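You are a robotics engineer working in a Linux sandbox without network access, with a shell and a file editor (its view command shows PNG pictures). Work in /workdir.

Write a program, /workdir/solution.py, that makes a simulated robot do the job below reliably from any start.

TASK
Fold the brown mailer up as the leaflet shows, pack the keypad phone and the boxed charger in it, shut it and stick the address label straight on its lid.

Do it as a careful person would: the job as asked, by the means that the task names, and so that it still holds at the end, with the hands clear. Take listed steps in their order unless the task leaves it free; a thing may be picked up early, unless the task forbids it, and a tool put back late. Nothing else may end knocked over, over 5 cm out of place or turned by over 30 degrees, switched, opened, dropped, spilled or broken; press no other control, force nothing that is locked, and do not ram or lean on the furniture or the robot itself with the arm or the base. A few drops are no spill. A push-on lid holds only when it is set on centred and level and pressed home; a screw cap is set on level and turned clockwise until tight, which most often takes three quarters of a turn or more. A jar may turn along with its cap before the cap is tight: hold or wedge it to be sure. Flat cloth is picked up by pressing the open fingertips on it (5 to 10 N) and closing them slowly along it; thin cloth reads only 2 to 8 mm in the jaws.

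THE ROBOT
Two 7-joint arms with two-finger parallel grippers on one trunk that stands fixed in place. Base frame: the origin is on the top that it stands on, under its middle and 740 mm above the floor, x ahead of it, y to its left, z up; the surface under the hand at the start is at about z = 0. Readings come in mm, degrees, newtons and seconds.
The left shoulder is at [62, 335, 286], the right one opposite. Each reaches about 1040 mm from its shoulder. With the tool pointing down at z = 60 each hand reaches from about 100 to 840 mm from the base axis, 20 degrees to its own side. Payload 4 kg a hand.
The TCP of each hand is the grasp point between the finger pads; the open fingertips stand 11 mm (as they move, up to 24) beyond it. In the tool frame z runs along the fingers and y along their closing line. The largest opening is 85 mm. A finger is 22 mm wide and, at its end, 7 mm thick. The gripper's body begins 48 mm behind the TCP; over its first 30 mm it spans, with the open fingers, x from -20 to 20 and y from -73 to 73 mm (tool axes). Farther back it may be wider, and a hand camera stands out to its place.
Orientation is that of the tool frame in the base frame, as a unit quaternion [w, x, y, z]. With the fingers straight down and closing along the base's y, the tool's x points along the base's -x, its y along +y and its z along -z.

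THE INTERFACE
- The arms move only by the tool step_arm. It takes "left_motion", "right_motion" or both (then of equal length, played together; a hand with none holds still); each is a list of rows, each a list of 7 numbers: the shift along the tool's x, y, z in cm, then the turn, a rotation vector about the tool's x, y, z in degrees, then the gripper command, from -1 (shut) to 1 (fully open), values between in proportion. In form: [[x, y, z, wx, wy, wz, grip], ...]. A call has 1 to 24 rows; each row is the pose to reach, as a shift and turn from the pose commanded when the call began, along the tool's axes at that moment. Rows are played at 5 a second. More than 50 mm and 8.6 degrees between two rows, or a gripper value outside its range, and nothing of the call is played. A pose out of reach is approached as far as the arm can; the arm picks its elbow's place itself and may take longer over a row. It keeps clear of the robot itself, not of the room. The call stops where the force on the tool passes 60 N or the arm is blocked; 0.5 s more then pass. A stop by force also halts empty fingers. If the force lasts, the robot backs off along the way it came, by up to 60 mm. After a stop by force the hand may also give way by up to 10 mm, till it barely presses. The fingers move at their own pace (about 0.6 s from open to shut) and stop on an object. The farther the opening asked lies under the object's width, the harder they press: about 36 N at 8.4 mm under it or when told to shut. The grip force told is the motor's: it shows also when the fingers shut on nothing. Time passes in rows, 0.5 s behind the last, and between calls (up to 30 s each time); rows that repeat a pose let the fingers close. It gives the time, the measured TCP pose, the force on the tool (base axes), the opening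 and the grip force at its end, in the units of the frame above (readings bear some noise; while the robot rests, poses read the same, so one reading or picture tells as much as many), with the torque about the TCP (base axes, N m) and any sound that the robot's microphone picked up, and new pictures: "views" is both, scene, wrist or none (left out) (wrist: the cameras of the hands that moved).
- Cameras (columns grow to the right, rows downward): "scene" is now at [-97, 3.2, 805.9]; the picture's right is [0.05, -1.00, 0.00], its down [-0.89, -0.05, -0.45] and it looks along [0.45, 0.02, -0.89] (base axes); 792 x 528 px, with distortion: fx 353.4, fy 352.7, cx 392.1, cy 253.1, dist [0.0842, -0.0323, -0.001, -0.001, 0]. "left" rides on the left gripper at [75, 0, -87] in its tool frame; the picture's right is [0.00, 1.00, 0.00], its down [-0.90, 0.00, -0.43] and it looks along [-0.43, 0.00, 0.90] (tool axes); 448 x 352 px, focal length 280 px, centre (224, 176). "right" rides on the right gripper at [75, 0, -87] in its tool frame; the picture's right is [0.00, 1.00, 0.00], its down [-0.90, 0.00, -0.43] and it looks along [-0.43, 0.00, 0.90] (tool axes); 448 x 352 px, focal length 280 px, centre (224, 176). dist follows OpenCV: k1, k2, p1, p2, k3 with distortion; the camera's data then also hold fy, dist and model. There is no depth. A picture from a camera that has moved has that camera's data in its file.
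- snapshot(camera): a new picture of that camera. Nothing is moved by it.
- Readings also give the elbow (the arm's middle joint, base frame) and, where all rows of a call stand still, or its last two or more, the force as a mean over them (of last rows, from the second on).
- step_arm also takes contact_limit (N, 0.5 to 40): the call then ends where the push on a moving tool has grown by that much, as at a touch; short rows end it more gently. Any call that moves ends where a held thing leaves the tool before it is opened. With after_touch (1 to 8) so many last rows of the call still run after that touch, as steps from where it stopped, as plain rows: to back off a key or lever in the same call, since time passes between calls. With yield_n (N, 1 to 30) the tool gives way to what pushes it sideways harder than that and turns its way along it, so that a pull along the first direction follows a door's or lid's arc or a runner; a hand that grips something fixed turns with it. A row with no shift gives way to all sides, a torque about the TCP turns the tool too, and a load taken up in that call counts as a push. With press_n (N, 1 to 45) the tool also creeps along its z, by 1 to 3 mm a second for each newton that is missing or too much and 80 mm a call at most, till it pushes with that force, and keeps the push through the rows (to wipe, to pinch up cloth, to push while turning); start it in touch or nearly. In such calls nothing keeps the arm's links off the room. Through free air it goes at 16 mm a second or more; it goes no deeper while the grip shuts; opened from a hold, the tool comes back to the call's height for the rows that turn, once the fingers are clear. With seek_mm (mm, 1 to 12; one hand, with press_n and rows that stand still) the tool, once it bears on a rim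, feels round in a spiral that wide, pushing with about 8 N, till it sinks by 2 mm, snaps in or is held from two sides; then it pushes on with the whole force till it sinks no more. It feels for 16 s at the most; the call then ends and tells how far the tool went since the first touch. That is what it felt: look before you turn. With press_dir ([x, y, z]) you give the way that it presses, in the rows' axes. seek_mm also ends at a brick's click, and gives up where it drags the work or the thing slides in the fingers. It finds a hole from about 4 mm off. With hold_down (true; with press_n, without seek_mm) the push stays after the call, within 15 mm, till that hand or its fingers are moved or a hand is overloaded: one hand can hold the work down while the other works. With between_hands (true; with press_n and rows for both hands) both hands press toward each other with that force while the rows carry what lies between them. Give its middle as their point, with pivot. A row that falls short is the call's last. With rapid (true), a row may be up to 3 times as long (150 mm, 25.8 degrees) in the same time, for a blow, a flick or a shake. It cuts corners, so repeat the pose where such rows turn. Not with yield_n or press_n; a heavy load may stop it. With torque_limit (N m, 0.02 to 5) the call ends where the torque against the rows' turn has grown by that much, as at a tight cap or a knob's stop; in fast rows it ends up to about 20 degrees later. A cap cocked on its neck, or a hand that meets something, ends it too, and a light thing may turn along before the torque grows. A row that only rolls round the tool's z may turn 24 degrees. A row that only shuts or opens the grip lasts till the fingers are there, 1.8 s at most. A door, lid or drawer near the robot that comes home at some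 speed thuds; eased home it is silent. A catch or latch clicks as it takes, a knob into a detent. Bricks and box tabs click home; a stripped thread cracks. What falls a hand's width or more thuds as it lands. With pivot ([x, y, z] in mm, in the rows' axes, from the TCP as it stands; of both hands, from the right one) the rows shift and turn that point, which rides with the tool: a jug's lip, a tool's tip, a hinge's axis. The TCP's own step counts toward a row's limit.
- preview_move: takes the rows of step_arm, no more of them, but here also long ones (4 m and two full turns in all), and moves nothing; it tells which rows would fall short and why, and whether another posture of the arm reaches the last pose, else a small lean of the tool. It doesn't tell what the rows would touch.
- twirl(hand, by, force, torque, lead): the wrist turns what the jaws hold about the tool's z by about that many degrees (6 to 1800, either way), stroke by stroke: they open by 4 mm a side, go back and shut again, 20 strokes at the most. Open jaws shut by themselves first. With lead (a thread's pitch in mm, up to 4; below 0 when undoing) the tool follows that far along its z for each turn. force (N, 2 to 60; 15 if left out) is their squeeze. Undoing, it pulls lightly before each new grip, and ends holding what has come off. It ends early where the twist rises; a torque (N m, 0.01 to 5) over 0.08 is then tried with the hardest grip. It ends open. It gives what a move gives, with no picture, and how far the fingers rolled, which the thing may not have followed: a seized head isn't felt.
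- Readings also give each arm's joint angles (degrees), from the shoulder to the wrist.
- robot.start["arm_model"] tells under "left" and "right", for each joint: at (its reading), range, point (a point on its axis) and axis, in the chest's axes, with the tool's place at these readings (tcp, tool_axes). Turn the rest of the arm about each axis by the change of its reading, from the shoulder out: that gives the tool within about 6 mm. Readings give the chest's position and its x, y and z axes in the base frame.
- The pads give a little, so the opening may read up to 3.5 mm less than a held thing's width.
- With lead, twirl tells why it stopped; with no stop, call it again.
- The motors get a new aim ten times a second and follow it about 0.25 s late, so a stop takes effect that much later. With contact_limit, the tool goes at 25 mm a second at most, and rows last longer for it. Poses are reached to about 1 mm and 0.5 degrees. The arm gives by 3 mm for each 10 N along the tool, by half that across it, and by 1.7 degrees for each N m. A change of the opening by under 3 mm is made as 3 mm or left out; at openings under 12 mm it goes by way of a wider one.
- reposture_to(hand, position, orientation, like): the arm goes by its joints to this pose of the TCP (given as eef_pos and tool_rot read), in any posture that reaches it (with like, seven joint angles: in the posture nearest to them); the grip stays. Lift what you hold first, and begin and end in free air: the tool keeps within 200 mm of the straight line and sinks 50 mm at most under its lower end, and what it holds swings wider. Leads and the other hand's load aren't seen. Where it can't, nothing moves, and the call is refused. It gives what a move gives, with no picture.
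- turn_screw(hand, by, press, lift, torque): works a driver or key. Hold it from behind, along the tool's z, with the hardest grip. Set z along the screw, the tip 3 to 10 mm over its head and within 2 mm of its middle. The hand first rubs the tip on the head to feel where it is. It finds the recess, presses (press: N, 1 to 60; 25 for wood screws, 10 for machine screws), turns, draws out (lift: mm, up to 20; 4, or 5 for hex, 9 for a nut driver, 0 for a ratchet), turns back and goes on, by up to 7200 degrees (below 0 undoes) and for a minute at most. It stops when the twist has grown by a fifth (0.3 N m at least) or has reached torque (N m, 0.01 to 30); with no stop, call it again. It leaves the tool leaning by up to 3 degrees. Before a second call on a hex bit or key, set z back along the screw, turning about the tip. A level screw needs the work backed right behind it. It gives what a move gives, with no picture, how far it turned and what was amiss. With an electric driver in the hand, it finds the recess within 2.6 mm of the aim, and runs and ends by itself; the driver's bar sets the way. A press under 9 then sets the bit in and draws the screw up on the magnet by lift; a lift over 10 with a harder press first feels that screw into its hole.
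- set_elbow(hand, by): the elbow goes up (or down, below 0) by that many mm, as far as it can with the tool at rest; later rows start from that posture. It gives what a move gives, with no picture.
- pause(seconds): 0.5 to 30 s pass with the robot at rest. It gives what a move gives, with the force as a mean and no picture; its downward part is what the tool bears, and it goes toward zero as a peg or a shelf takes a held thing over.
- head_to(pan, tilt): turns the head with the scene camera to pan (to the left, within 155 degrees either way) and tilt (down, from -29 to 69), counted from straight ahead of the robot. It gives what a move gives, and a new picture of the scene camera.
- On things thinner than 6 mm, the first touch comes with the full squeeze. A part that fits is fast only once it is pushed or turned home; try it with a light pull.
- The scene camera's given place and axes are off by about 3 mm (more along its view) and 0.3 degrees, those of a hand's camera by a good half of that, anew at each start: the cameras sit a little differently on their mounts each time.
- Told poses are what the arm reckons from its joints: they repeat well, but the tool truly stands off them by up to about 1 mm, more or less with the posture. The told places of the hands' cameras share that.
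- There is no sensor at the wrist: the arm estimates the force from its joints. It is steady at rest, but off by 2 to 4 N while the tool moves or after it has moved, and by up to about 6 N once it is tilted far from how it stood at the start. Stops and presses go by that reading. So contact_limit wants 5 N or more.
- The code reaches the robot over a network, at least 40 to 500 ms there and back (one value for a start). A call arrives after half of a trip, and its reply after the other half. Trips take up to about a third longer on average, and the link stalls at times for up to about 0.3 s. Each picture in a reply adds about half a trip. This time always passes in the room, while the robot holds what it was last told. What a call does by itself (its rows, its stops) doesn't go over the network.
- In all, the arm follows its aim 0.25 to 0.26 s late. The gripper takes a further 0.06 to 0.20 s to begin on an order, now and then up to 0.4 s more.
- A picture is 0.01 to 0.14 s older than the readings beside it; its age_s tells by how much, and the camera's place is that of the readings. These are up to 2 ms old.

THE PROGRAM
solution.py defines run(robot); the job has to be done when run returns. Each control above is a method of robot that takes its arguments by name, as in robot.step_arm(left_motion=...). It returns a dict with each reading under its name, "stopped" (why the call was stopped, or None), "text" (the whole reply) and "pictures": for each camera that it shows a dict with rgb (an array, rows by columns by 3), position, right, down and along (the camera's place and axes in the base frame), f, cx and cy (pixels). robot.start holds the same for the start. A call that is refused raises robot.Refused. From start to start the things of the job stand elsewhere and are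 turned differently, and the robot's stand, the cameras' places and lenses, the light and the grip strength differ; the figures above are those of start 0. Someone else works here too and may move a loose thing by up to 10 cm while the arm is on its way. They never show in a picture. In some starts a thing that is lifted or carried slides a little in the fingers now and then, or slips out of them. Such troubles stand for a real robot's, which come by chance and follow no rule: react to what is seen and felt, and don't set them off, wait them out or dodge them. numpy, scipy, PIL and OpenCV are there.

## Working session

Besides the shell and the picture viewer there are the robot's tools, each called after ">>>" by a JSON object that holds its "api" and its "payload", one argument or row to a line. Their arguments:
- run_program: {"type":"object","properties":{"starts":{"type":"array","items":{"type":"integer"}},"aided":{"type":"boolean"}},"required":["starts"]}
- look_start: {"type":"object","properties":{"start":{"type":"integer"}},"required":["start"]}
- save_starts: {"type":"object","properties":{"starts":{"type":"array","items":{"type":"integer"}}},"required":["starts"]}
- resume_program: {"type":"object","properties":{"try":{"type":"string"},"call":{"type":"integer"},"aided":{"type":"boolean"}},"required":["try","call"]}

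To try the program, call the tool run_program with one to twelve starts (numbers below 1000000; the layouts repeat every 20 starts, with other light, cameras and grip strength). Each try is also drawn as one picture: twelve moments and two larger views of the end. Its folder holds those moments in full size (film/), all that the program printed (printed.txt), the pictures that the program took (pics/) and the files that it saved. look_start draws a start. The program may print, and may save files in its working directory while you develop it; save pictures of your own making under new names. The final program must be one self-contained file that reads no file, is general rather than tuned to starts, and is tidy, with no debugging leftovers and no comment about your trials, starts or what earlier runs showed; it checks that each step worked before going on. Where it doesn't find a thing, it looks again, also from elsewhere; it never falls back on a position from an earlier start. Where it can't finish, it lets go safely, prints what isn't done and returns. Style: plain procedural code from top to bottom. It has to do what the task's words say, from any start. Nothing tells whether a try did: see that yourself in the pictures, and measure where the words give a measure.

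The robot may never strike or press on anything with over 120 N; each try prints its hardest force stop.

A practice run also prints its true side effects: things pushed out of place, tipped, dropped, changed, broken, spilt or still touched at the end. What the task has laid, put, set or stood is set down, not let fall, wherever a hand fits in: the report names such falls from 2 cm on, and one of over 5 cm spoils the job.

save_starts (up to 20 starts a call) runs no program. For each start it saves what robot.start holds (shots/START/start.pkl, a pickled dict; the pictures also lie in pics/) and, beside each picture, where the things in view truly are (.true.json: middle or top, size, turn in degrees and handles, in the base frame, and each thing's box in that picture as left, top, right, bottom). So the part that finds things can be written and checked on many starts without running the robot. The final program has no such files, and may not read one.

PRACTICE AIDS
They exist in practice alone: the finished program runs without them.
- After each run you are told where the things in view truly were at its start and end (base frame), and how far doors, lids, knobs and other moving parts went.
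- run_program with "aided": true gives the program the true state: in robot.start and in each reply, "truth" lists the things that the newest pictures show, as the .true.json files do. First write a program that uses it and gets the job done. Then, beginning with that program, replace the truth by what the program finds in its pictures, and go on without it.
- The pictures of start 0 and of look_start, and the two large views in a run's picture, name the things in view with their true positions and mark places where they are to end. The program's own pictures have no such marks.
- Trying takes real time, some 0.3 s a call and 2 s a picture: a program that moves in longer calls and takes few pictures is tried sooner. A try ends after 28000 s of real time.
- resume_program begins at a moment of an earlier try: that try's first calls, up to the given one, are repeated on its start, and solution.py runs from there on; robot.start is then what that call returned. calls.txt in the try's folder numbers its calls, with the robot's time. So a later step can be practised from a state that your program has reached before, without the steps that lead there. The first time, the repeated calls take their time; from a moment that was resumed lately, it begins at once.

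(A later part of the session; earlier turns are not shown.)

```bash
cd /workdir && cat dev/p4_fold.py
```

```text
# ------------------------------------------------- holding and sliding the card

FRONT, BACK = -90, 90
WALL_REST = 80
ENDS = {"front wall": (-54, -1, 63), "flap": (221.4, 1, 57.6)}
ORIGINS, SLIDES, YAWS = grid((365, 15), (195, 345), 15), grid((365, 15), (255, 420), 15), np.arange(0, 360, 10)


def box(pose):
    """A pose in the mailer's frame, in the base frame."""
    return on(state["box"], pose)


def angle(panel):
    return state["folds"].get(panel, 0)


def hand_at(side):
    return "left" if side > 0 else "right"


def half_extent(direction, R):
    """How far the shut fingertips reach out from their middle in a direction."""
    return 11 * abs(direction @ R[:, 0]) + 6 * abs(direction @ R[:, 1])


def approach(goals):
    """Bring hands to poses in the mailer's frame, and look whether it still lies where it did."""
    if len(goals) == 1:
        make_way(*[(hand, [box(pose)]) for hand, pose in goals.items()][0])
    before = state["box"]
    travel({hand: box(pose) for hand, pose in goals.items()})
    locate(*goals)
    check(np.hypot(*vec(*before[:2]) - state["box"][:2]) < 15, "the mailer has moved")


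def hold_pose(u, v, R, gap=0):
    return tips([u, v, 3 + gap + half_extent(UP, R)], R)


def hold(hand, u, v, R, newtons=35):
    """Press the card down on the table with the shut fingertips."""
    touch = box(hold_pose(u, v, R))
    give = touch[1] @ np.diag([0.25, 0.25, 0.43]) @ touch[1].T @ -UP
    move({hand: [touch, shifted(touch, give * newtons)]}, mm=12)
    missing = newtons - force(hand)[2]
    if abs(missing) > 8:
        move({hand: [shifted(aim(hand), give * np.clip(missing, -15, 25))]}, mm=6)
    check(force(hand)[2] > newtons / 2, "the holding hand found no support")


def let_go(hand):
    move({hand: [shifted(aim(hand), UP * 26)]}, mm=13)


def end_grip(name, camera=0):
    return tips([0, ENDS[name][0], 28], tool(camera))


def way_off(grip):
    """The open hand's way off an upright end that a grip is on: up, and out past the flap of an upright lid."""
    out, dodge = np.sign(grip[0][1]), 26 if state["locked"] and angle("lid") > -12 else 6
    return [opened(shifted(grip, vec(0, out * v, z)), 38) for v, z in ((3, 0), (6, 44), (dodge, 54), (dodge, 68))]


def pinch(hand, grip):
    """Come down astride an upright end and shut the fingers on it."""
    move({hand: [box(pose) for pose in way_off(grip)[::-1] + [opened(grip, 38)]]}, mm=30)
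    move({hand: [box(grip)]})
    check(1 < width(hand) < 6, "the fingers did not close on the card")


def release(hand, grip):
    move({hand: [box(grip)]})
    move({hand: [box(opened(grip, 38))]})
    move({hand: [box(pose) for pose in way_off(grip)]}, mm=30)


def outline(folds):
    """Points round the card, with the room for fingers at its front."""
    points = np.concatenate([mailer((0, 0, 0), folds)[:, 24:].reshape(-1, 3), [(0, -66, 0)]])
    points = points[np.argsort(-np.linalg.norm(points, axis=1))]
    return points[np.unique(np.round(points / 30), axis=0, return_index=True)[1]]


def cheapest_way(tolls, start, goal):
    """The cost and the spots of the cheapest way between two spots, given the tolls at every yaw and origin."""
    cells = np.arange(tolls.size).reshape(len(YAWS), -1, len(set(SLIDES[:, 0])))
    steps = np.array([step for step in product((-1, 0, 1), repeat=3) if any(step)])
    onward = np.array([np.roll(cells, step, (0, 1, 2))[:, 1:-1, 1:-1].ravel() for step in steps])
    costs = tolls.ravel()[onward] * np.linalg.norm(steps * [2, 1, 1], axis=1)[:, None]
    graph = csr_array((costs.ravel(), (np.resize(cells[:, 1:-1, 1:-1], onward.size), onward.ravel())), (tolls.size,) * 2)
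    first, last = (abs(wrap(YAWS - spot[2])).argmin() * len(SLIDES) + np.hypot(*(SLIDES[:, :2] - spot[:2]).T).argmin()
                   for spot in (start, goal))
    totals, toward = dijkstra(graph, indices=last, return_predecessors=True)
    way = [first]
    while toward[way[-1]] >= 0:
        way.append(toward[way[-1]])
    return totals[first], [(*SLIDES[cell % len(SLIDES), :2], YAWS[cell // len(SLIDES)]) for cell in way[1:-1]] + [goal]


def plan_slide(goal, points, handle):
    """The hand, its camera's side and the row of spots through which the mailer slides best to a goal."""
    def rooms(points, stances, solids):
        return np.array([room_at(SLIDES, yaw, points, stances, solids) for yaw in YAWS])

    start, options = state["box"], []
    card, things = (rooms(points, [], solids) for solids in (furniture(), loose_solids()))
    for hand, camera in product(HANDS, (0, 180)):
        poses = end_grip(handle, camera), way_off(end_grip(handle, camera))[-1]
        arm = rooms(poses[0][0][None], [{hand: poses[0]}], furniture())
        tolls = 8 + np.maximum(0, 30 - np.minimum(card, arm)) ** 2 + np.clip(20 - things, 0, 30) ** 2 / 10 + 1e5 * (arm < -15)
        cost, spots = cheapest_way(tolls, start, goal)
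        ends = min(clearance({hand: on(spot, pose)}, furniture()) for spot in (start, goal) for pose in poses)
        rolls = abs(wrap(start[2] + camera)) + abs(wrap(goal[2] + camera))
        options.append((cost + max(0, 15 - ends) ** 2 * 20 + rolls / 2, hand, camera, spots))
    return min(options)[1:]


def slide(goal, fingertips):
    """Take the mailer by an upright end and slide it to a spot, clearing the way and the place for the fingertips."""
    handle, points = "front wall" if "front wall" in state["folds"] else "flap", outline(state["folds"])
    hand, camera, spots = plan_slide(goal, points, handle)
    make_room(np.concatenate([placed(spot, points) for spot in spots] + [placed(goal, fingertips)]))
    grip = end_grip(handle, camera)
    make_way(hand, [box(grip)] + [on(spot, grip) for spot in spots])
    approach({hand: way_off(grip)[-1]})
    pinch(hand, grip)
    state["load"] = "mailer"
    move({hand: [on(spot, shifted(grip, UP)) for spot in spots]}, mm=30, degrees=4)
    state.update(box=goal, load=None)
    release(hand, grip)
    locate(hand)


def arrange(yaw, stances, other_room=lambda origins, yaw: 99):
    """Unless the mailer lies near a yaw with room for the card and the hands' stances, slide it to where it does."""
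    def room(origins, yaw):
        return np.minimum(room_at(origins, yaw, points, stances, furniture()), other_room(origins, yaw))

    points, options = outline(state["folds"]), []
    fingertips = [pose[0] for stance in stances for pose in stance.values()]
    for swerve in range(-40, 31, 10):
        fixed, things = room(ORIGINS, yaw + swerve), room_at(ORIGINS, yaw + swerve, points, stances, loose_solids())
        score = np.minimum(fixed, 30) + 0.15 * np.clip(things, -20, 25) - abs(swerve) / 5
        score -= np.linalg.norm(ORIGINS - [400, 0, 0], axis=1) / 40
        options.append((score.max(), fixed[score.argmax()], (*ORIGINS[score.argmax(), :2], yaw + swerve)))
    _, best, goal = max(options)
    swerve = wrap(state["box"][2] - yaw)
    if -45 < swerve < 35 and room(vec([*state["box"][:2], 0]), yaw + swerve) > min(15, best - 8):
        make_room(placed(state["box"], np.r_[points, fingertips]))
    else:
        slide(goal, fingertips)


# ------------------------------------------------------- the ends and the lid

def pusher(hinge, out, degrees, length, overlap, R, opening=0, y=0):
    """The pose in which a fingertip bears on the outside of a panel that stands at an angle."""
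    c, s = cos_sin(degrees)
    along, normal, finger = out * c + UP * s, out * s - UP * c, -R[:, 2]
    edge = hinge + along * length + normal * 1.5
    if finger @ normal < 0:
        across = unit(out - finger * (out @ finger))
        point = edge - finger * overlap + across * half_extent(across, R)
    else:
        point = edge - along * overlap + normal * half_extent(normal, R)
    point[2] = max(point[2], 1.5 + half_extent(UP, R))
    return tips(point, R, opening, y)


def on_edge(hinge, out, degrees, radius, R):
    """The pose in which the fingertips' inner corner is on an arc round a crease."""
    c, s = cos_sin(degrees)
    return tips(hinge * [1, 1, 0] + out * (half_extent(out, R) + radius * c) + UP * (radius * s - 2 + half_extent(UP, R)), R)


def peel(hand, hinge, out, length, R):
    """Lift a flat panel by the friction on its edge, till its crease takes a set. Tells whether the edge held."""
    def at(degrees, squeeze):
        return box(on_edge(hinge, out, degrees, length - squeeze, R))

    def push():
        return (force(hand) - slack) @ yawed(state["box"][2]) @ out

    move({hand: [shifted(at(0, -12), UP * 25), shifted(at(0, -9), UP * 4), at(0, -9)]}, mm=25)
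    slack = force(hand)
    move({hand: [at(0, -1), at(0, 8), at(0, 8)]}, mm=12)
    squeeze = 8 + np.clip((15 - push()) / 2.3, -2, 6)
    move({hand: [at(degrees, squeeze) for degrees in range(0, 51, 5)]}, mm=7)
    held = push() > 6
    move({hand: [at(50, -20)]}, mm=15)
    return held


def scoop(hand, hinge, out, length, R, last, overlap=12, dwell=6):
    """Get under a panel that is off the table, push it over to an angle and let the crease set."""
    clear = hinge + out * (length + 24)
    way = [raised(tips(clear, R), aim(hand)[0][2]), tips(clear + UP * (2 + half_extent(UP, R)), R)]
    way += [pusher(hinge, out, a, length, overlap, R) for a in [*range(10, last - 5, 15), last]]
    move({hand: [box(pose) for pose in way]})
    pause(dwell)
    move({hand: [box(pusher(hinge, out, a, length, overlap, R)) for a in np.linspace(last, last / 2, 5)[1:]]})


def plan_end(name):
    """Choose hands, places and leans for raising an end panel wherever the blank lies."""
    v, way, length = ENDS[name]
    out, options = vec(0, way, 0), []
    for u in (-62, -28, 28, 62):
        hinge = vec(u, v, 1.5)
        holds = [(u, v - 78 * way, tool(camera, 32 * cos_sin(toward)[0], -32 * way * cos_sin(toward)[1]))
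                 for toward in (20, 55, 90, 125, 160) for camera in range(0, 360, 30)]
        holding = stacked([box(hold_pose(*h)) for h in holds])
        coming = {hand: clearance({hand: (holding[0][0] + UP * 85, holding[1][0])}, furniture()) for hand in HANDS}
        for worker, camera, lean in product(HANDS, (FRONT, BACK, 0, 180), (0, 20)):
            upright, leaning = tool(camera), tool(camera, 0, lean * way)
            work = [on_edge(hinge, out, 0, length + 12, upright), on_edge(hinge, out, 50, length - 10, upright)]
            work += [pusher(hinge, out, a, length, 12, leaning) for a in (50, 141)]
            work.append(tips(hinge + out * (length + 24), leaning))
            poses = {worker: stacked(map(box, work), 1), OTHER[worker]: holding}
            room = np.minimum(clearance(poses, furniture() + loose_solids()).min(0), coming[OTHER[worker]])
            rolls = abs(wrap(camera + state["box"][2])) + np.degrees(np.arccos(holding[1][0, :, 0, 0]))
            score = np.minimum(room, 25) - rolls / 20
            options.append((score.max(), worker, hinge, upright, leaning, holds[score.argmax()]))
    return max(options, key=lambda option: option[0])


def raise_end(name):
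    """Stand up the front wall or the tuck flap, while the other hand holds the blank down."""
    if name in state["folds"]:
        return
    _, worker, hinge, upright, leaning, holding = plan_end(name)
    holder, out, length = OTHER[worker], vec(0, ENDS[name][1], 0), ENDS[name][2]
    approach({holder: hold_pose(*holding, gap=15), worker: shifted(on_edge(hinge, out, 0, length + 15, upright), UP * 45)})
    hold(holder, *holding)
    check(any(peel(worker, hinge, out, length, upright) for _ in range(3)), f"the {name} did not come up")
    state["pending"] = [{name: WALL_REST}]
    scoop(worker, hinge, out, length, leaning, 141)
    let_go(holder)
    move({worker: [raised(aim(worker), 120)]})
    confirm(worker)


def raise_first_end():
    if not state["folds"]:
        raise_end(max(ENDS, key=lambda name: plan_end(name)[0]))


def raise_second_end():
    """Lay the blank with its lid to the left, and raise the end that still lies flat."""
    stances = [{"left": pusher(vec(0, 54, 1.5), vec(0, 1, 0), 0, 195, 0, tool(0, 0, 25))},
               {"left": end_grip("flap"), "right": hold_pose(0, -12, tool(0))}]
    for name, (v, way, length) in ENDS.items():
        hinge, out, hand, R = vec(-28, v, 1.5), vec(0, way, 0), hand_at(way), tool(0, 0, 10 * way)
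        if name not in state["folds"]:
            stances += [{hand: pose, OTHER[hand]: hold_pose(-28, v - 78 * way, tool(-60 * way, 0, -32 * way))} for pose in (
                tips(hinge + out * (length + 24), R), pusher(hinge, out, 141, length, 12, R))]
    arrange(0, stances)
    for name in ENDS:
        raise_end(name)


def raise_lid():
    """Lift the lid by its tuck flap till the back wall's crease sets, then push it up from below."""
    def lifted(degrees):
        c, s = cos_sin(degrees)
        R = tool(0, 0, -degrees / 2.5)
        return box(tips(hinge + vec(0, c, s) * 167.4 - R[:, 2] * 26.5, R))

    if "back wall" in state["folds"]:
        return
    hinge, out, holding = vec(0, 54, 1.5), vec(0, 1, 0), (0, -12, tool(0))
    approach({"right": hold_pose(*holding, gap=15), "left": way_off(end_grip("flap"))[-1]})
    hold("right", *holding, 25)
    pinch("left", end_grip("flap"))
    move({"left": [lifted(a) for a in (10, 20, 30, 40, 40, 40, 40, 30, 18)]})
    check(width("left") > 1, "the flap slipped")
    move({"left": [opened(lifted(18), 36), shifted(opened(lifted(18), 36), UP * 50)]})
    move({"left": [box(tips([0, 262, 115], tool(0, 0, 25)))]})
    state["pending"] = [{"back wall": 32}]
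    scoop("left", hinge, out, 169, tool(0, 0, 25), 70, overlap=14, dwell=3)
    let_go("right")
    move({"left": [box(tips([0, 250, 170], tool(0, 0, 10)))]})
    confirm(*HANDS)


def fold_back_wall():
    """Push lid and back wall over from behind, so that they spring back to upright."""
    if angle("back wall") > 60:
        return
    holding, R, hinge, out = (185, 15, tool(FRONT, 25)), tool(FRONT, -12), vec(-25, 54, 1.5), vec(0, 1, 0)
    behind, low = pusher(hinge, out, 25, 190, 22, R), pusher(hinge, out, 134, 168, 116, R)
    over = [pusher(hinge, out, a, 168, 22, R) for a in (35, 50, 65, 80, 95, 110, 125, 135)]
    folded_over = outline({**state["folds"], "back wall": 152})
    arrange(90, [{"left": hold_pose(*holding), "right": pose} for pose in (behind, high(behind), low, over[-1])],
            lambda origins, yaw: room_at(origins, yaw, folded_over, [], furniture()))
    approach({"left": hold_pose(*holding, gap=15), "right": behind})
    hold("left", *holding, 30)
    state["pending"] = [{"back wall": 89, ("back ear", 1): -19, ("back ear", -1): -19}]
    move({"right": [box(pose) for pose in over + [low, shifted(low, vec(0, -9, -25))]]}, mm=25)
    pause(10)
    back = [pusher(hinge, out, a, 168, 22, R) for a in (130, 110, 95, 82, 70)]
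    move({"right": [box(pose) for pose in [low, *back, tips([hinge[0], 130, 215], R)]]}, mm=35)
    let_go("left")
    confirm(*HANDS)


# ------------------------------------------------------------------ the sides

def front_grip(side, z=28):
    """The grip on the front wall that leaves room for work on one side."""
    return tips([-32 * side, -54, z], tool(90 + 90 * side, -20 * side))


def tilted_grip(side):
    """That grip leaned so that the wall's crease is slack, and lifted so that a side comes off the table."""
    hinge = vec(-32 * side, -54, 1.5)
    relaxed = swung(front_grip(side), hinge, [1, 0, 0], 16)
    return relaxed, shifted(swung(relaxed, hinge, [0, 1, 0], -3 * side), UP * 24)


def ear_pusher(side, end, degrees, R):
    """The pose in which the fingertips bear on an ear (end: -1 front, 1 back) folded in by an angle."""
    c, s = cos_sin(WALL_REST if end > 0 else 90)
    upward, inward, outward = vec(0, end * c, s), vec(0, -end * s, c), vec(side, 0, 0)
    c, s = cos_sin(degrees)
    along, normal = outward * c + inward * s, outward * s - inward * c
    return tips(vec(94.8 * side, 54 * end, 1.5) + upward * (11 + half_extent(UP, R)) + along * 34
                + normal * (1.5 + half_extent(normal, R)), R)


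def side_view(side):
    return tips([200 * side, 8, 100], tool(FRONT, 0, 15))


def look_at_side(side):
    """Stand the working hand beside the mailer, and make sure from there that the pending fold has set."""
    fly({hand_at(side): [box(side_view(side))]})
    confirm(*HANDS)
    check(np.hypot(*(aim(hand_at(-side))[0] - box(front_grip(side))[0])[:2]) < 9, "the front wall slid in the fingers")


def fold_ear(side, end):
    hand, name = hand_at(side), ("back ear" if end > 0 else "front ear", side)
    R = tool(FRONT, 48 * side, -8) if end > 0 else tool(FRONT, 12 * side, 0)
    state["folds"][name] = min(0, angle(name))
    behind = 14 - 0.8 * angle(name)
    start = shifted(ear_pusher(side, end, 0, R), vec(0, behind * end, 0))
    outside = shifted(start, vec(45 * side, 0, 5))
    beside = shifted(outside, vec(0, -(61 + behind) * end, 15))
    fly({hand: [box(beside)]})
    state["pending"] = [{name: 90}]
    way = [outside, start] + [ear_pusher(side, end, a, R) for a in range(0, 161, 20)]
    move({hand: [box(pose) for pose in way]}, mm=25)
    pause(4)
    move({hand: [box(ear_pusher(side, end, a, R)) for a in (135, 110, 85)] + [box(beside)]}, mm=25)
    look_at_side(side)


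def roller(side, rise, bend, lean, opening=0):
    """The pose in which the inner finger bears on an inner wall, bent by an angle against the risen outer wall."""
    out, R = vec(side, 0, 0), tool(FRONT, lean * side, -16)
    hinge = vec(98.2 * side, -15, 1.5) + (out * cos_sin(rise)[0] + UP * cos_sin(rise)[1]) * 63.1
    return pusher(hinge, out, rise + bend, 67, 18, R, opening, y=opening / 2 * np.sign(R[:, 1] @ -out))


def astride(side, inner, outer, z):
    """The pose with the pads at these distances from the mailer's middle, either side of a side wall."""
    return tips([(inner + outer) / 2 * side, -8 - z / 10, z], tool(FRONT, 0, -16), outer - inner)


def side_folds(side, *angles):
    return {(name, side): degrees for name, degrees in zip(("outer", "top", "inner"), angles)}


def raise_side(side):
    """Lift the mailer a little, put a finger under a side wall and push that up till its creases set."""
    hand, holder, (relaxed, lifted) = hand_at(side), hand_at(-side), tilted_grip(side)
    under = tips([223 * side, -4, 7], tool(FRONT, 35 * side))
    fly({hand: [box(shifted(under, vec(35 * side, 0, z))) for z in (40, 0)]})
    move({holder: [box(pose) for pose in (front_grip(side), relaxed, lifted)]}, mm=10, degrees=5)
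    check(width(holder) > 1, "the front wall slipped")
    move({hand: [box(under)]}, mm=15)
    move({holder: [box(pose) for pose in (relaxed, front_grip(side), front_grip(side, z=20))]}, mm=10, degrees=5)
    state["pending"] = [side_folds(side, 37)]
    steps = (4, 20, 35), (14, 26, 35), (28, 32, 35), (42, 38, 30), (58, 42, 22)
    move({hand: [box(roller(side, *step)) for step in steps]}, mm=20)
    pause(2)
    move({hand: [box(pose) for pose in (roller(side, 40, 30, 22), tips([250 * side, 0, 100], tool(FRONT, 22 * side)))]}, mm=30)
    look_at_side(side)


def nudge_back_wall(side):
    """Push the lid's wing from behind till the back wall is nearly upright, yet the wing still clears the side wall."""
    hand, R = hand_at(side), tool(FRONT, 20 * side)
    fly({hand: [box(tips([u * side, v, 128], R)) for u, v in ((215, 60), (200, 140), (112, 140))]})
    move({hand: [box(tips([112 * side, v, 128], R)) for v in (85, 71, 71, 110)]}, mm=18)
    fly({hand: [box(tips([u * side, v, 128], R)) for u, v in ((200, 125), (215, 60))]})
    state["folds"]["back wall"] = 86


def roll_side(side):
    """Raise an outer wall over the ears and roll its inner wall down against it, till its tabs find their slots."""
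    def through(*steps, mm=6):
        move({hand: [box(astride(side, *step)) for step in steps]}, mm=mm, may_stop=True)

    hand, lift = hand_at(side), 8 if state["locked"] else 0
    state["pending"] = [side_folds(side, *angles) for angles in ((0, 0, 0), (37, 0, 0), (50, 45, 60), (90, 82, 98))]
    if angle(("inner", side)) > 30:
        through((74, 159, 115), (74, 159, 36), (20, 103, 50), (20, 103, 61), (45, 103, 61), mm=15)
    else:
        fly({hand: [box(tips([250 * side, -8, z], tool(FRONT, 25 * side))) for z in (110, 35)]})
        steps = (20, 15, 25), (32, 25, 25), (46, 35, 25), (60, 40, 20), (72, 42, 14, 20), (84, 44, 7, 40), (93, 48, 0, 62)
        move({hand: [box(roller(side, *step)) for step in steps]}, mm=25)
        move({hand: [box(roller(side, 93, bend, 0, 62)) for bend in (66, 82)]}, mm=10)
        through((53, 113, 60))
    through((54, 104, 50), (59, 102, 39), (66, 101, 29), (72, 100, 19 - lift), (78, 100, 19 - lift / 2), (84, 100, 19))
    through((92.2, 97.2, 19))
    for _ in range(4):
        if width(hand) > 11:
            through((94.7, 94.7, 19))
            pause(1.5)
    if width(hand) < 11:
        through(*[(94.7 - aim(hand)[2] / 2, 94.7 + aim(hand)[2] / 2, z) for z in (-2, -2, 10)], mm=4)
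    through((82, 108, 14))
    through((82, 108, 85), mm=30)


def lock_side(side):
    """Roll a side wall and press on its top till its tabs click home."""
    hand, tabs_home = hand_at(side), 2 * len(state["locked"])
    if angle(("outer", side)) < 75:
        roll_side(side)
        look_at_side(side)
    for depth in (53, 47):
        if depth == 53 or state["clicks"] < tabs_home + 2:
            move({hand: [box(astride(side, 95, 95, z)) for z in (95, 73)]})
            move({hand: [box(astride(side, 95, 95, depth))]}, mm=5)
            move({hand: [box(astride(side, 95, 95, 95))]}, mm=20)
    check(state["clicks"] > tabs_home, "the side wall's tabs did not click home")
    state["locked"].append(side)
    state["folds"].update({"front wall": 90, "back wall": 88})


def wing_pusher(side, u, ahead, opening):
    """The pose in which the front finger's pad is so far ahead of the upright lid, at the height of its wings."""
    c, s = cos_sin(WALL_REST + 3)
    R = turn([1, 0, 0], WALL_REST + 3 - 90) @ tool(90 - 90 * side, 55 * side)
    return tips(vec(u * side, 54, 1.5) + vec(0, c, s) * 112 + vec(0, -s, c) * (ahead - opening / 2), R, opening)


def fold_wing(side):
    """Sweep a lid wing forward and in, and squeeze it against the lid till its crease sets."""
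    hand = hand_at(side)
    if ("wing", side) in state["folds"]:
        return
    travel({hand: box(wing_pusher(side, 175, -25, 0))})
    steps = (124, -25, 0), (124, 0, 0), (122, 22, 25), (114, 36, 48), (100, 39, 51), (84, 36, 47), (70, 31, 42), (56, 24, 36)
    move({hand: [box(wing_pusher(side, *step)) for step in steps]}, mm=12)
    move({hand: [box(wing_pusher(side, 55, 11.5, 13))]}, mm=3, may_stop=True)
    pause(4)
    squeezed = width(hand) < 19
    move({hand: [box(wing_pusher(side, *step)) for step in ((58, 26, 46), (80, 34, 56), (175, 34, 56))]}, mm=25)
    check(squeezed, "the wing stood on edge between the fingers")
    state["pending"] = [{("wing", side): 95}]
    confirm(*HANDS)


def bend_lid_back(side):
    """Push the lid back by the edge of its flap, out of the way of the packing."""
    hand, R = hand_at(side), tool(90 - 90 * side, 15 * side)
    travel({hand: box(tips([170 * side, -5, 200], R))})
    state["pending"] = [{"lid": -23}]
    fly({hand: [box(tips([40 * side, -5, z], R)) for z in (200, 160)]})
    move({hand: [box(tips([40 * side, v, 166], R)) for v in (20, 105)]}, mm=15)
    pause(4)
    move({hand: [box(tips([40 * side, 30, z], R)) for z in (166, 220)]}, mm=25)
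    confirm(*HANDS)


def fold_side(side):
    """With one hand holding the front wall, fold a side's ears, its wall and its lid wing."""
    hand, holder = hand_at(side), hand_at(-side)
    work = [tips([u * side, v, z], tool(FRONT, lean * side)) for u, v, z, lean in (
        (258, -4, 7, 35), (175, -75, 20, 12), (173, 100, 20, 48), (175, 0, 40, 48), (200, 140, 128, 20), (250, 0, 110, 25),
        (60, -45, 20, 12), (125, -75, 20, 12))]
    work += [high(astride(side, 95, 95, 95)), astride(side, 60, 120, 100), astride(side, 90, 100, 10), roller(side, 4, 20, 35)]
    work += [wing_pusher(side, *step) for step in ((175, -25, 0), (124, -25, 0), (122, 22, 25), (56, 24, 44))]
    work += [side_view(side), high(wing_pusher(side, 175, -25, 0)), tips([40 * side, 0, 220], tool(90 - 90 * side, 15 * side))]
    held = [front_grip(side, z=20), high(way_off(front_grip(side))[-1]), tilted_grip(side)[1]]
    arrange(90, [{hand: pose} for pose in work] + [{holder: pose} for pose in held])
    approach({holder: way_off(front_grip(side))[-1], hand: side_view(side)})
    pinch(holder, front_grip(side))
    move({holder: [box(front_grip(side, z=19))]}, mm=5)
    state["folds"]["front wall"] = 90
    locate(*HANDS)
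    if angle(("outer", side)) < 20:
        fold_ear(side, -1)
        fold_ear(side, 1)
        raise_side(side)
    if side not in state["locked"]:
        if not state["locked"]:
            nudge_back_wall(side)
        lock_side(side)
    fold_wing(side)
    if ("wing", -side) in state["folds"] and angle("lid") > -12:
        bend_lid_back(side)
    release(holder, front_grip(side))
```

```bash
cd /workdir && cat dev/p3_see.py
```

```text
# -------------------------------------------------------------------- seeing

def load_balls():
    """Balls (x, y, z, radius), in the tool's frame, that cover what is carried."""
    if state["load"] == "label":
        p, R, _ = corner_grip(state["lay"][1], 0, 0, 90)
        return [(*(vec(x, 46, z) - p) @ R, 27) for x in (-42, -14, 14, 42) for z in (13, 42, 71)]
    return [(x, 0, 22, 33) for x in (-10, 15, 40, 70)] if state["load"] == "phone" else [(0, 0, 16, 48)]


def robot_balls():
    """Balls (x, y, z, radius) that cover the robot as it stands, with its fingers and what they carry."""
    balls = [(-10, 0, z, 42) for z in range(0, 200, 40)]
    for hand, side in HANDS.items():
        (p, R), half = measured(hand), width(hand) / 2
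        fingers = [(0, s * (half + out), reach(2 * half) - back, r) for s in (1, -1)
                   for out, back, r in ((3, 6, 14), (4, 20, 15), (8, 35, 17), (17, 50, 21), (24, 66, 24))]
        if state["load"] in (*SIZES, "label") and state["source"][0] == hand:
            fingers += load_balls()
        balls += [(*(p + R @ ball[:3]), ball[3]) for ball in np.r_[fingers, HAND_BALLS[4:] * [1, 1, 1, 1.15]]]
        joints = [SHOULDER * [1, side, 0], SHOULDER * [1, side, 1], vec(*state["reading"][hand + "_elbow"]), p - R[:, 2] * HAND]
        balls += [(*point, 64) for a, b in zip(joints, joints[1:]) for point in np.linspace(a, b, 9)]
    return np.array(balls)


def white_balance(picture):
    """The colour of grey things in a camera's pictures, as logarithms."""
    colours = np.log(picture["rgb"][picture["rgb"].max(2) > 70] + 4.0)
    colours, grey = colours - colours[:, 1:2], vec(-0.01, 0, -0.1)
    for _ in range(3):
        grey = np.median(colours[np.linalg.norm(colours - grey, axis=1) < 0.16], axis=0)
    return grey


def view_of(camera, picture, mask_robot=True):
    """A picture without distortion, as maps of tints that are NaN where the robot hides the room."""
    f, centre, rgb = picture["f"], vec(picture["cx"], picture["cy"]) - 0.5, picture["rgb"].astype(np.float32)
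    lens = [np.array([[f, 0, centre[0]], [0, fy, centre[1]], [0, 0, 1]]) for fy in (picture.get("fy", f), f)]
    rgb, shown = (cv2.GaussianBlur(cv2.undistort(image, lens[0], vec(*picture.get("dist", [0] * 5)), None, lens[1]), (0, 0), 0.7)
                  for image in (rgb, np.ones(rgb.shape[:2], np.float32)))
    axes = np.array([picture["right"], picture["down"], picture["along"]], float).T
    place = picture["position"] + axes @ state["mount"][camera]
    hidden = shown < 0.9
    if mask_robot:
        rays = np.dstack([*(np.mgrid[:rgb.shape[0], :rgb.shape[1]][::-1, ::2, ::2] - centre[:, None, None]),
                          np.full(hidden[::2, ::2].shape, f)]) @ axes.T
        balls = robot_balls() - [*place, 0]
        tangents = (balls[:, :3] ** 2).sum(1) - balls[:, 3] ** 2
        cones = balls[tangents > 0, :3] / np.sqrt(tangents[tangents > 0, None])
        hidden |= np.kron((rays @ cones.T).max(2) > np.linalg.norm(rays, axis=2), np.ones((2, 2), bool))
    red, green, blue = np.moveaxis(np.log(rgb + 4) - state["grey"][camera], 2, 0)
    tints = {"brown": np.clip((red - blue - 0.26) / 0.24, -0.75, 0.25), "green": (green - red) / 0.4,
             "mat": np.clip((green - red) / 0.2 - 0.8, -0.4, 1.2) * (red - blue < 0.2), "white": blue / 0.3, "dark": -green / 0.5,
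             "slate": np.clip((blue - green) / 0.08, -0.5, 1.05) - green / 2.2, "unbrown": np.clip((blue - red) / 0.3, -2, -0.3)}
    return {"place": place, "axes": axes, "f": f, "centre": centre, "camera": camera,
            **{name: np.where(hidden, np.nan, tint).astype(np.float32) for name, tint in tints.items()}}


def look(*cameras):
    return [view_of(camera, call("snapshot", camera=camera)["pictures"][camera]) for camera in cameras]


def pixels(view, points):
    local = (points - view["place"]) @ view["axes"]
    return view["centre"] + view["f"] * local[..., :2] / np.where(local[..., 2:] > 15, local[..., 2:], np.nan)


def sample(image, at):
    """An image's values at a table of pixels; NaN outside it."""
    return cv2.remap(image, np.nan_to_num(at, nan=-9).astype(np.float32), None, cv2.INTER_LINEAR, borderValue=np.nan)


def silhouette(view, parts):
    """The mask that convex parts cover in a view, and their outlines as pairs of point numbers."""
    mask, edges = np.zeros(view["dark"].shape, np.float32), [np.zeros((0, 2), int)]
    for k, part in enumerate(pixels(view, parts).astype(np.float32)):
        ahead = np.flatnonzero(~np.isnan(part[:, 0]))
        if len(ahead) > 2:
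            ring = ahead[cv2.convexHull(part[ahead], returnPoints=False)[:, 0]]
            cv2.fillConvexPoly(mask, np.int32(part[ring] * 16), 1, shift=4)
            edges.append(k * len(part) + np.c_[ring, np.roll(ring, -1)])
    return mask, np.concatenate(edges)


def edge_gaps(view, tint, shapes, mm):
    """Along the outline of the first shape: how far out the edge of a tint lies (NaN where there is none within
    mm), and how far out the outline of each other shape lies. Both are in mm at the shape's distance."""
    mask, edges = silhouette(view, shapes[0])
    ends = pixels(view, shapes.reshape(len(shapes), -1, 3))[:, edges]
    along = ends[0, :, 1] - ends[0, :, 0]
    lengths = np.hypot(*along.T)
    stations = np.arange(2.5, lengths.sum(), 5)
    edge = np.searchsorted(lengths.cumsum(), stations)
    share = ((lengths.cumsum()[edge] - stations) / lengths[edge])[:, None]
    points, normals = ends[:, edge, 0] * share + ends[:, edge, 1] * (1 - share), along[edge, ::-1] * [1, -1] / lengths[edge, None]
    if not len(edge):
        return np.zeros(0), np.zeros((0, len(shapes) - 1))

    def across(image, steps):
        return sample(image, points[0, :, None] + normals[:, None] * np.asarray(steps)[:, None])

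    scale = view["f"] / np.linalg.norm(shapes[0][0].mean(0) - view["place"])
    steps = np.arange(-1 - round(max(3, mm * scale)), 2 + round(max(3, mm * scale)))
    drop = across(view[tint], steps - 1.5) - across(view[tint], steps + 1.5)
    shown = (across(mask, [1.8, 4]).sum(1) < 0.5) & ~np.isnan(across(view[tint], [-4, 0, 4]).sum(1))
    peaks = (drop[:, 1:-1] >= drop[:, :-2]) & (drop[:, 1:-1] > drop[:, 2:]) & (drop[:, 1:-1] > 0.3)
    best = np.where(peaks, np.minimum(drop[:, 1:-1], 0.9) * (1 - 0.6 * abs(steps[1:-1]) / steps[-1]), 0).argmax(1)
    a, b, c = (drop[np.arange(len(best)), best + i] for i in range(3))
    gaps = np.where(peaks.any(1), steps[best + 1] + 0.5 * (c - a) / np.maximum(2 * b - a - c, 1e-6), np.nan)
    return gaps[shown] / scale, ((points[1:] - points[0]) * normals).sum(2).T[shown] / scale


def fit(shape, guess, spread, views, tint, ranges=(12, 8, 4, 2.5, 2.5)):
    """Adjust a shape's values till its outline lies on the edges of a tint. Also tells, for each view, at how
    many points the outline met an edge and at how many it did not."""
    values, prior = vec(*guess), np.diag(vec(*spread) ** -2)
    for mm in ranges:
        shapes = np.array([shape(values + nudge) for nudge in np.eye(len(values) + 1)[:, 1:] / 100])
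        normal, pull, matches = prior.copy(), prior @ (guess - values), []
        for view in views:
            gaps, slopes = edge_gaps(view, tint, shapes, mm)
            found = ~np.isnan(gaps + slopes.sum(1))
            weights = (0.01 if view["camera"] == "scene" else 0.1) / (1 + (1.5 * gaps[found] / mm) ** 2) ** 2
            normal += 1e4 * slopes[found].T * weights @ slopes[found]
            pull += 1e2 * slopes[found].T * weights @ gaps[found]
            matches.append((found.sum(), (~found).sum()))
        values += np.linalg.solve(normal, pull)
    return values, np.array(matches)


def prism(corners, low, high):
    """Points round the foot and the top of a convex polygon; as many for every polygon."""
    ring = np.array([*corners, corners[0]], float)
    stations = np.sort(np.r_[:len(corners), np.linspace(0, len(corners), 26 - len(corners))[1:-1]])
    x, y = (np.interp(stations, range(len(ring)), ring[:, i]) for i in (0, 1))
    return np.concatenate([np.c_[x, y, 0 * x + z] for z in (low, high)])


def oblong(x0, x1, y0, y1):
    return [(x0, y0), (x1, y0), (x1, y1), (x0, y1)]


def aim_camera(hand, picture):
    """Find how a hand's camera sits on its mount, from where it shows the dark faces of the open finger pads."""
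    (p, R), half = measured(hand), width(hand) / 2
    face = vec((12.7, -38), (12.7, -4.6), (11.4, -1.8), (8.5, -0.6), (-6.1, -0.6), (-9, -1.8), (-10.3, -4.6), (-10.3, -38))
    pads = p + np.array([prism(face + [0, reach(2 * half)], y, y)[:, [0, 2, 1]] for y in (half, -half)]) @ R.T
    view = view_of(hand, picture, mask_robot=False)
    state["mount"][hand] = fit(lambda off: pads - view["axes"] @ off, (0, 0, 0), (1.5, 1.5, 2), [view], "dark", (5, 5, 3, 2))[0]


def panels():
    """The blank's panels, each with the panel that it hangs on, its crease (point, way out) and its outline."""
    table = {"base": (None, None, None, oblong(-98.2, 98.2, -54, 54)),
             "front wall": ("base", (0, -54), (0, -1), oblong(-94.8, 94.8, -54, -117)),
             "back wall": ("base", (0, 54), (0, 1), oblong(-94.8, 94.8, 54, 117)),
             "lid": ("back wall", (0, 117), (0, 1), oblong(-87.3, 87.3, 117, 221.4)),
             "flap": ("lid", (0, 221.4), (0, 1), [(82.5, 221.4), (82.5, 262), (77, 273.5), (65, 279),
                                                 (-65, 279), (-77, 273.5), (-82.5, 262), (-82.5, 221.4)])}
    ear = vec((94.8, 57), (144, 57), (144, 98), (120, 113), (94.8, 115))
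    wing = vec((87.3, 119), (97, 120), (117, 129), (130, 144), (141, 163), (141, 196), (87.3, 215))
    for side in (1, -1):
        for name, parent, outline in (("front ear", "front wall", ear * [1, -1]), ("back ear", "back wall", ear),
                                      ("wing", "lid", wing), ("outer", "base", oblong(98.2, 161.3, -55.5, 55.5)),
                                      ("top", ("outer", side), oblong(161.3, 168.2, -55.5, 55.5)),
                                      ("inner", ("top", side), oblong(168.2, 228.5, -51, 51))):
            outline = vec(*outline) * [side, 1]
            table[name, side] = (parent, outline[0], (side, 0), outline)
    return {name: (parent, hinge, out, prism(outline, 0, 3)) for name, (parent, hinge, out, outline) in table.items()}


PANELS = panels()


def mailer(spot, folds):
    """The panels' points with the mailer at a spot and its creases folded by these angles."""
    frames = {"base": (yawed(spot[2]), vec(spot[0], spot[1], 0))}
    for name, (parent, hinge, out, _) in list(PANELS.items())[1:]:
        (R, p), hinge, bend = frames[parent], vec(*hinge, 1.5), turn([out[1], -out[0], 0], folds.get(name, 0))
        frames[name] = R @ bend, p + R @ (hinge - bend @ hinge)
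    return np.array([PANELS[name][3] @ R.T + p for name, (R, p) in frames.items()])


def search(marks, views, origins, step, yaws):
    """The best matches for a pattern of marks, each as its score (above 0 where it shows) and its spot.

    A mark is a tint with a row of points that have it and, mostly, a row of neighbours that have it less."""
    def best(origins, yaw):
        score = 0
        for view, (tint, *rows) in product(views, marks):
            values = [sample(view[tint], pixels(view, origins[:, None] + row @ yawed(yaw).T)) for row in rows]
            score += np.nan_to_num(np.clip(values[0] - values[1] - 0.5, -1, 0.5) if rows[1:] else values[0]).mean(1)
        return score.max() / len(marks), (*origins[score.argmax(), :2], yaw)

    leads = sorted(best(origins, yaw) for yaw in yaws)[-10:]
    return sorted((max(best(grid(spot, (step, step), step / 3), spot[2] + yaws.step * share)
                       for share in (-0.4, -0.2, 0, 0.2, 0.4)) for _, spot in leads), reverse=True)


def rim(tint, x0, x1, y0, y1, z, gap, sides=range(4)):
    """The mark for the sides of an oblong that has a tint."""
    rows = [vec(*oblong(x0 + g, x1 - g, y0 + g, y1 - g)) for g in (gap, -gap)]
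    return (tint, *(np.array([(*(row[i] + (row[(i + 1) % 4] - row[i]) * t), z) for i in sides for t in (0.2, 0.4, 0.6, 0.8)])
                    for row in rows))


PHONE = [(56, 16), (49, 23.5), (-49, 23.5), (-56, 16), (-56, -16), (-49, -23.5), (49, -23.5), (56, -16)]
FEEDER_TOP, LID_TOP = 75, 64
LOOKS = {"label": ("white", prism(oblong(-55, 55, -46, 46), FEEDER_TOP, FEEDER_TOP), 6, range(0, 360, 8)),
         "stuck label": ("white", prism(oblong(-55, 55, -46, 46), LID_TOP, LID_TOP), 6, range(0, 180, 6)),
         "phone": ("slate", prism(PHONE, 3, 16), 8, range(0, 180, 10)),
         "packed phone": ("unbrown", prism(PHONE, 6, 19), 6, range(0, 180, 10)),
         "charger": ("white", prism(oblong(-37, 37, -22, 10.5), 24, 24), 6, range(0, 360, 10))}
MARKS = {"label": [rim("white", -55, 55, -46, 46, FEEDER_TOP, 5), rim("dark", -60, 60, 46, 96, FEEDER_TOP, 9)],
         "stuck label": [rim("white", -55, 55, -46, 46, LID_TOP, 4)],
         "phone": [rim("slate", -58, 58, -26, 26, 12, 10), rim("slate", -56.5, 56.5, -24, 24, 12, 3.5)],
         "packed phone": [rim("unbrown", -56.5, 56.5, -24, 24, 15, 5)],
         "charger": [rim("white", -37, 37, -22, 10.5, 24, 6), rim("green", -37, 37, 10.5, 22, 24, 5.5, [0])]}


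def find_mat(views):
    """The spots that the nearly square mat may have, given that the table faces the robot."""
    marks = [rim("green", -227, 227, -227, 227, 0, 22), ("mat", grid((0, 0), (207, 207), 46))]
    score, spot = search(marks, views, grid((400, 0), (160, 320), 18), 18, range(0, 90, 4))[0]
    check(score > 0.2, "the mat was not found")
    corners = prism(oblong(-220, 220, -234, 234), 0, 0)
    return [tuple(fit(lambda v: placed(v, corners)[None], (*spot[:2], yaw), (20, 20, 20), views, "green", (24, 16, 10, 6, 4))[0])
            for yaw in wrap(spot[2] + 90 * np.arange(4)) if abs(yaw) < 65]


def find(name, views, centre, extent, solids=()):
    """The spot of a thing within an extent round a centre and outside some solids, or None."""
    tint, points, step, yaws = LOOKS[name]
    origins, sightings = grid(centre, extent, step), []
    for score, spot in search(MARKS[name], views, origins[distance(origins, solids) > 0], step, yaws):
        for _ in range(2):
            spot, matches = fit(lambda v: placed(v, points)[None], spot, (20, 20, 20), views, tint, (9, 6, 4, 2.5))
        found, missed = matches.sum(0)
        sightings.append((convincing(score, found, missed), (found - 3 * missed) * (1 + score), tuple(spot)))
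    return max(sightings)[2] if max(sightings)[0] else None


def convincing(score, found, missed):
    return score > 0.05 and found > max(3 * missed, 20, 6 / score)


def outlooks(likely):
    """Pictures from where the hands are, then from one place after another, the nearest to a likely spot first."""
    yield look(*HANDS, "scene")
    for place in sorted(grid((330, 80), (110, 500), 200)[:, :2], key=lambda place: np.linalg.norm(place - likely[:2]))[:8]:
        hand = "left" if place[1] > 0 else "right"
        make_way(hand, [(vec(*place, 255), tool(0), 0)])
        travel({hand: perch(hand, place)})
        yield look(*HANDS, "scene")


def seek(name, likely):
    for views in outlooks(likely):
        spot = find(name, views, (340, 0.6 * likely[1]), (300, 520), furniture(feeder=name != "label"))
        if spot:
            state[name] = spot
            return
    raise Trouble(f"the {name} was not found")


CONTENTS = prism(oblong(-60, 60, -45, 45), 3, LID_TOP)


def brown_vote(views, more, less=None):
    """How far, from -1 to 1, the brown in the pictures bears out one shape against another or against none."""
    votes = []
    for view in views:
        mask = silhouette(view, more)[0]
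        weights = 2 * mask - cv2.dilate(mask, np.ones((15, 15))) if less is None else mask - silhouette(view, less)[0]
        if less is None and len(state["locked"]) == 2:
            weights *= 1 - silhouette(view, placed(state["box"], CONTENTS)[None])[0]
        counted = cv2.morphologyEx(np.uint8(weights != 0), cv2.MORPH_OPEN, np.ones((3, 3))) > 0
        votes.append((weights * np.sign(view["brown"] + 0.25))[counted])
    votes = np.concatenate(votes)
    return np.nansum(votes) / max(300, np.count_nonzero(~np.isnan(votes)))


def fitted(views, spot, folds, spread):
    """The spot and folds of the mailer that best fit near these, after the numbers of edge points found and missed."""
    values, matches = fit(lambda v: mailer(v[:3], dict(zip(folds, v[3:]))), (*spot, *folds.values()),
                          (*spread, *[5] * len(folds)), views, "brown")
    return *matches.sum(0), tuple(values[:3]), dict(zip(folds, values[3:]))


def spot_by_colour(views, folds, origins, yaws):
    parts = [part for name, part in zip(PANELS, mailer((0, 0, 0), folds)) if name[0] != "top"]
    return search([("brown", np.concatenate([0.35 * part.mean(0) + 0.65 * part[:24:4] for part in parts]))],
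                  views, origins, 12, yaws)[0][1]


def fit_near(views, folds, spread):
    """Fit the mailer where it was and, unless that matches well, also where it may have been shifted to."""
    x, y, yaw = state["box"]
    stayed, shifts = fitted(views, state["box"], folds, spread), []
    if stayed[1] > stayed[0] / 8:
        starts = [(*placed(state["box"], shift)[:2], yaw) for shift in ((20, 0, 0), (-20, 0, 0), (0, 20, 0), (0, -20, 0))]
        starts.append(spot_by_colour(views, folds, grid((x, y), (108, 108), 12), range(round(yaw) - 18, round(yaw) + 19, 6)))
        shifts = [fitted(views, start, folds, (20, 20, 10)) for start in starts]
    return max([stayed] + [shift for shift in shifts if np.linalg.norm(vec(*shift[2]) - stayed[2]) > 7],
               key=lambda trial: trial[0] / (1 + trial[0] + trial[1]) + 0.08 * (trial is stayed))


def fit_mailer(views, spread=(5, 5, 2), proof=0.1):
    """Bring the mailer's spot and the angles of its creases up to date.

    The pending list holds the ways in which the last fold may have come out, with the hoped-for way last."""
    folds, *outcomes = [{**state["folds"], **outcome} for outcome in [{}, *state["pending"]]]
    found, missed, spot, angles = fit_near(views, [folds, *outcomes][-1], spread)
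    for outcome in outcomes:
        if brown_vote(views, mailer(spot, outcome), mailer(spot, folds)) > (proof if outcome is outcomes[-1] else 0.1):
            folds = outcome
    came_out = not outcomes or folds is outcomes[-1]
    if not came_out:
        found, missed, spot, angles = fit_near(views, folds, spread)
    parts, scene = mailer(spot, angles), views[-1]
    check(found > max(30, 1.2 * missed) and brown_vote(views, parts) > 0.5, "the mailer is not where it was")
    state.update(box=spot, folds=angles, pending=[] if came_out else state["pending"])
    state["mount"]["scene"] += fit(lambda off: parts - scene["axes"] @ off, (0, 0, 0), (8, 8, 8), [scene], "brown")[0]


def locate(*hands):
    fit_mailer(look(*hands, "scene"))


def confirm(*hands):
    """Make sure that new pictures do not speak against the fold just made, and give them."""
    views = look(*hands, "scene")
    fit_mailer(views, proof=-0.1)
    check(not state["pending"], "the fold did not set")
    return views


def seek_mailer(likely, turned):
    """Find the mailer as it is folded, turned by so much at most from a likely spot. Gives the pictures that show it."""
    yaws = range(round(likely[2]) - turned, round(likely[2]) + turned, 6)
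    for views in outlooks(likely):
        state["box"] = spot_by_colour(views, state["folds"], grid((350, 30), (252, 468), 12), yaws)
        with suppress(Trouble):
            fit_mailer(views, (20, 20, 10))
            return views
        state["box"] = likely
    raise Trouble("the mailer was not found")
```

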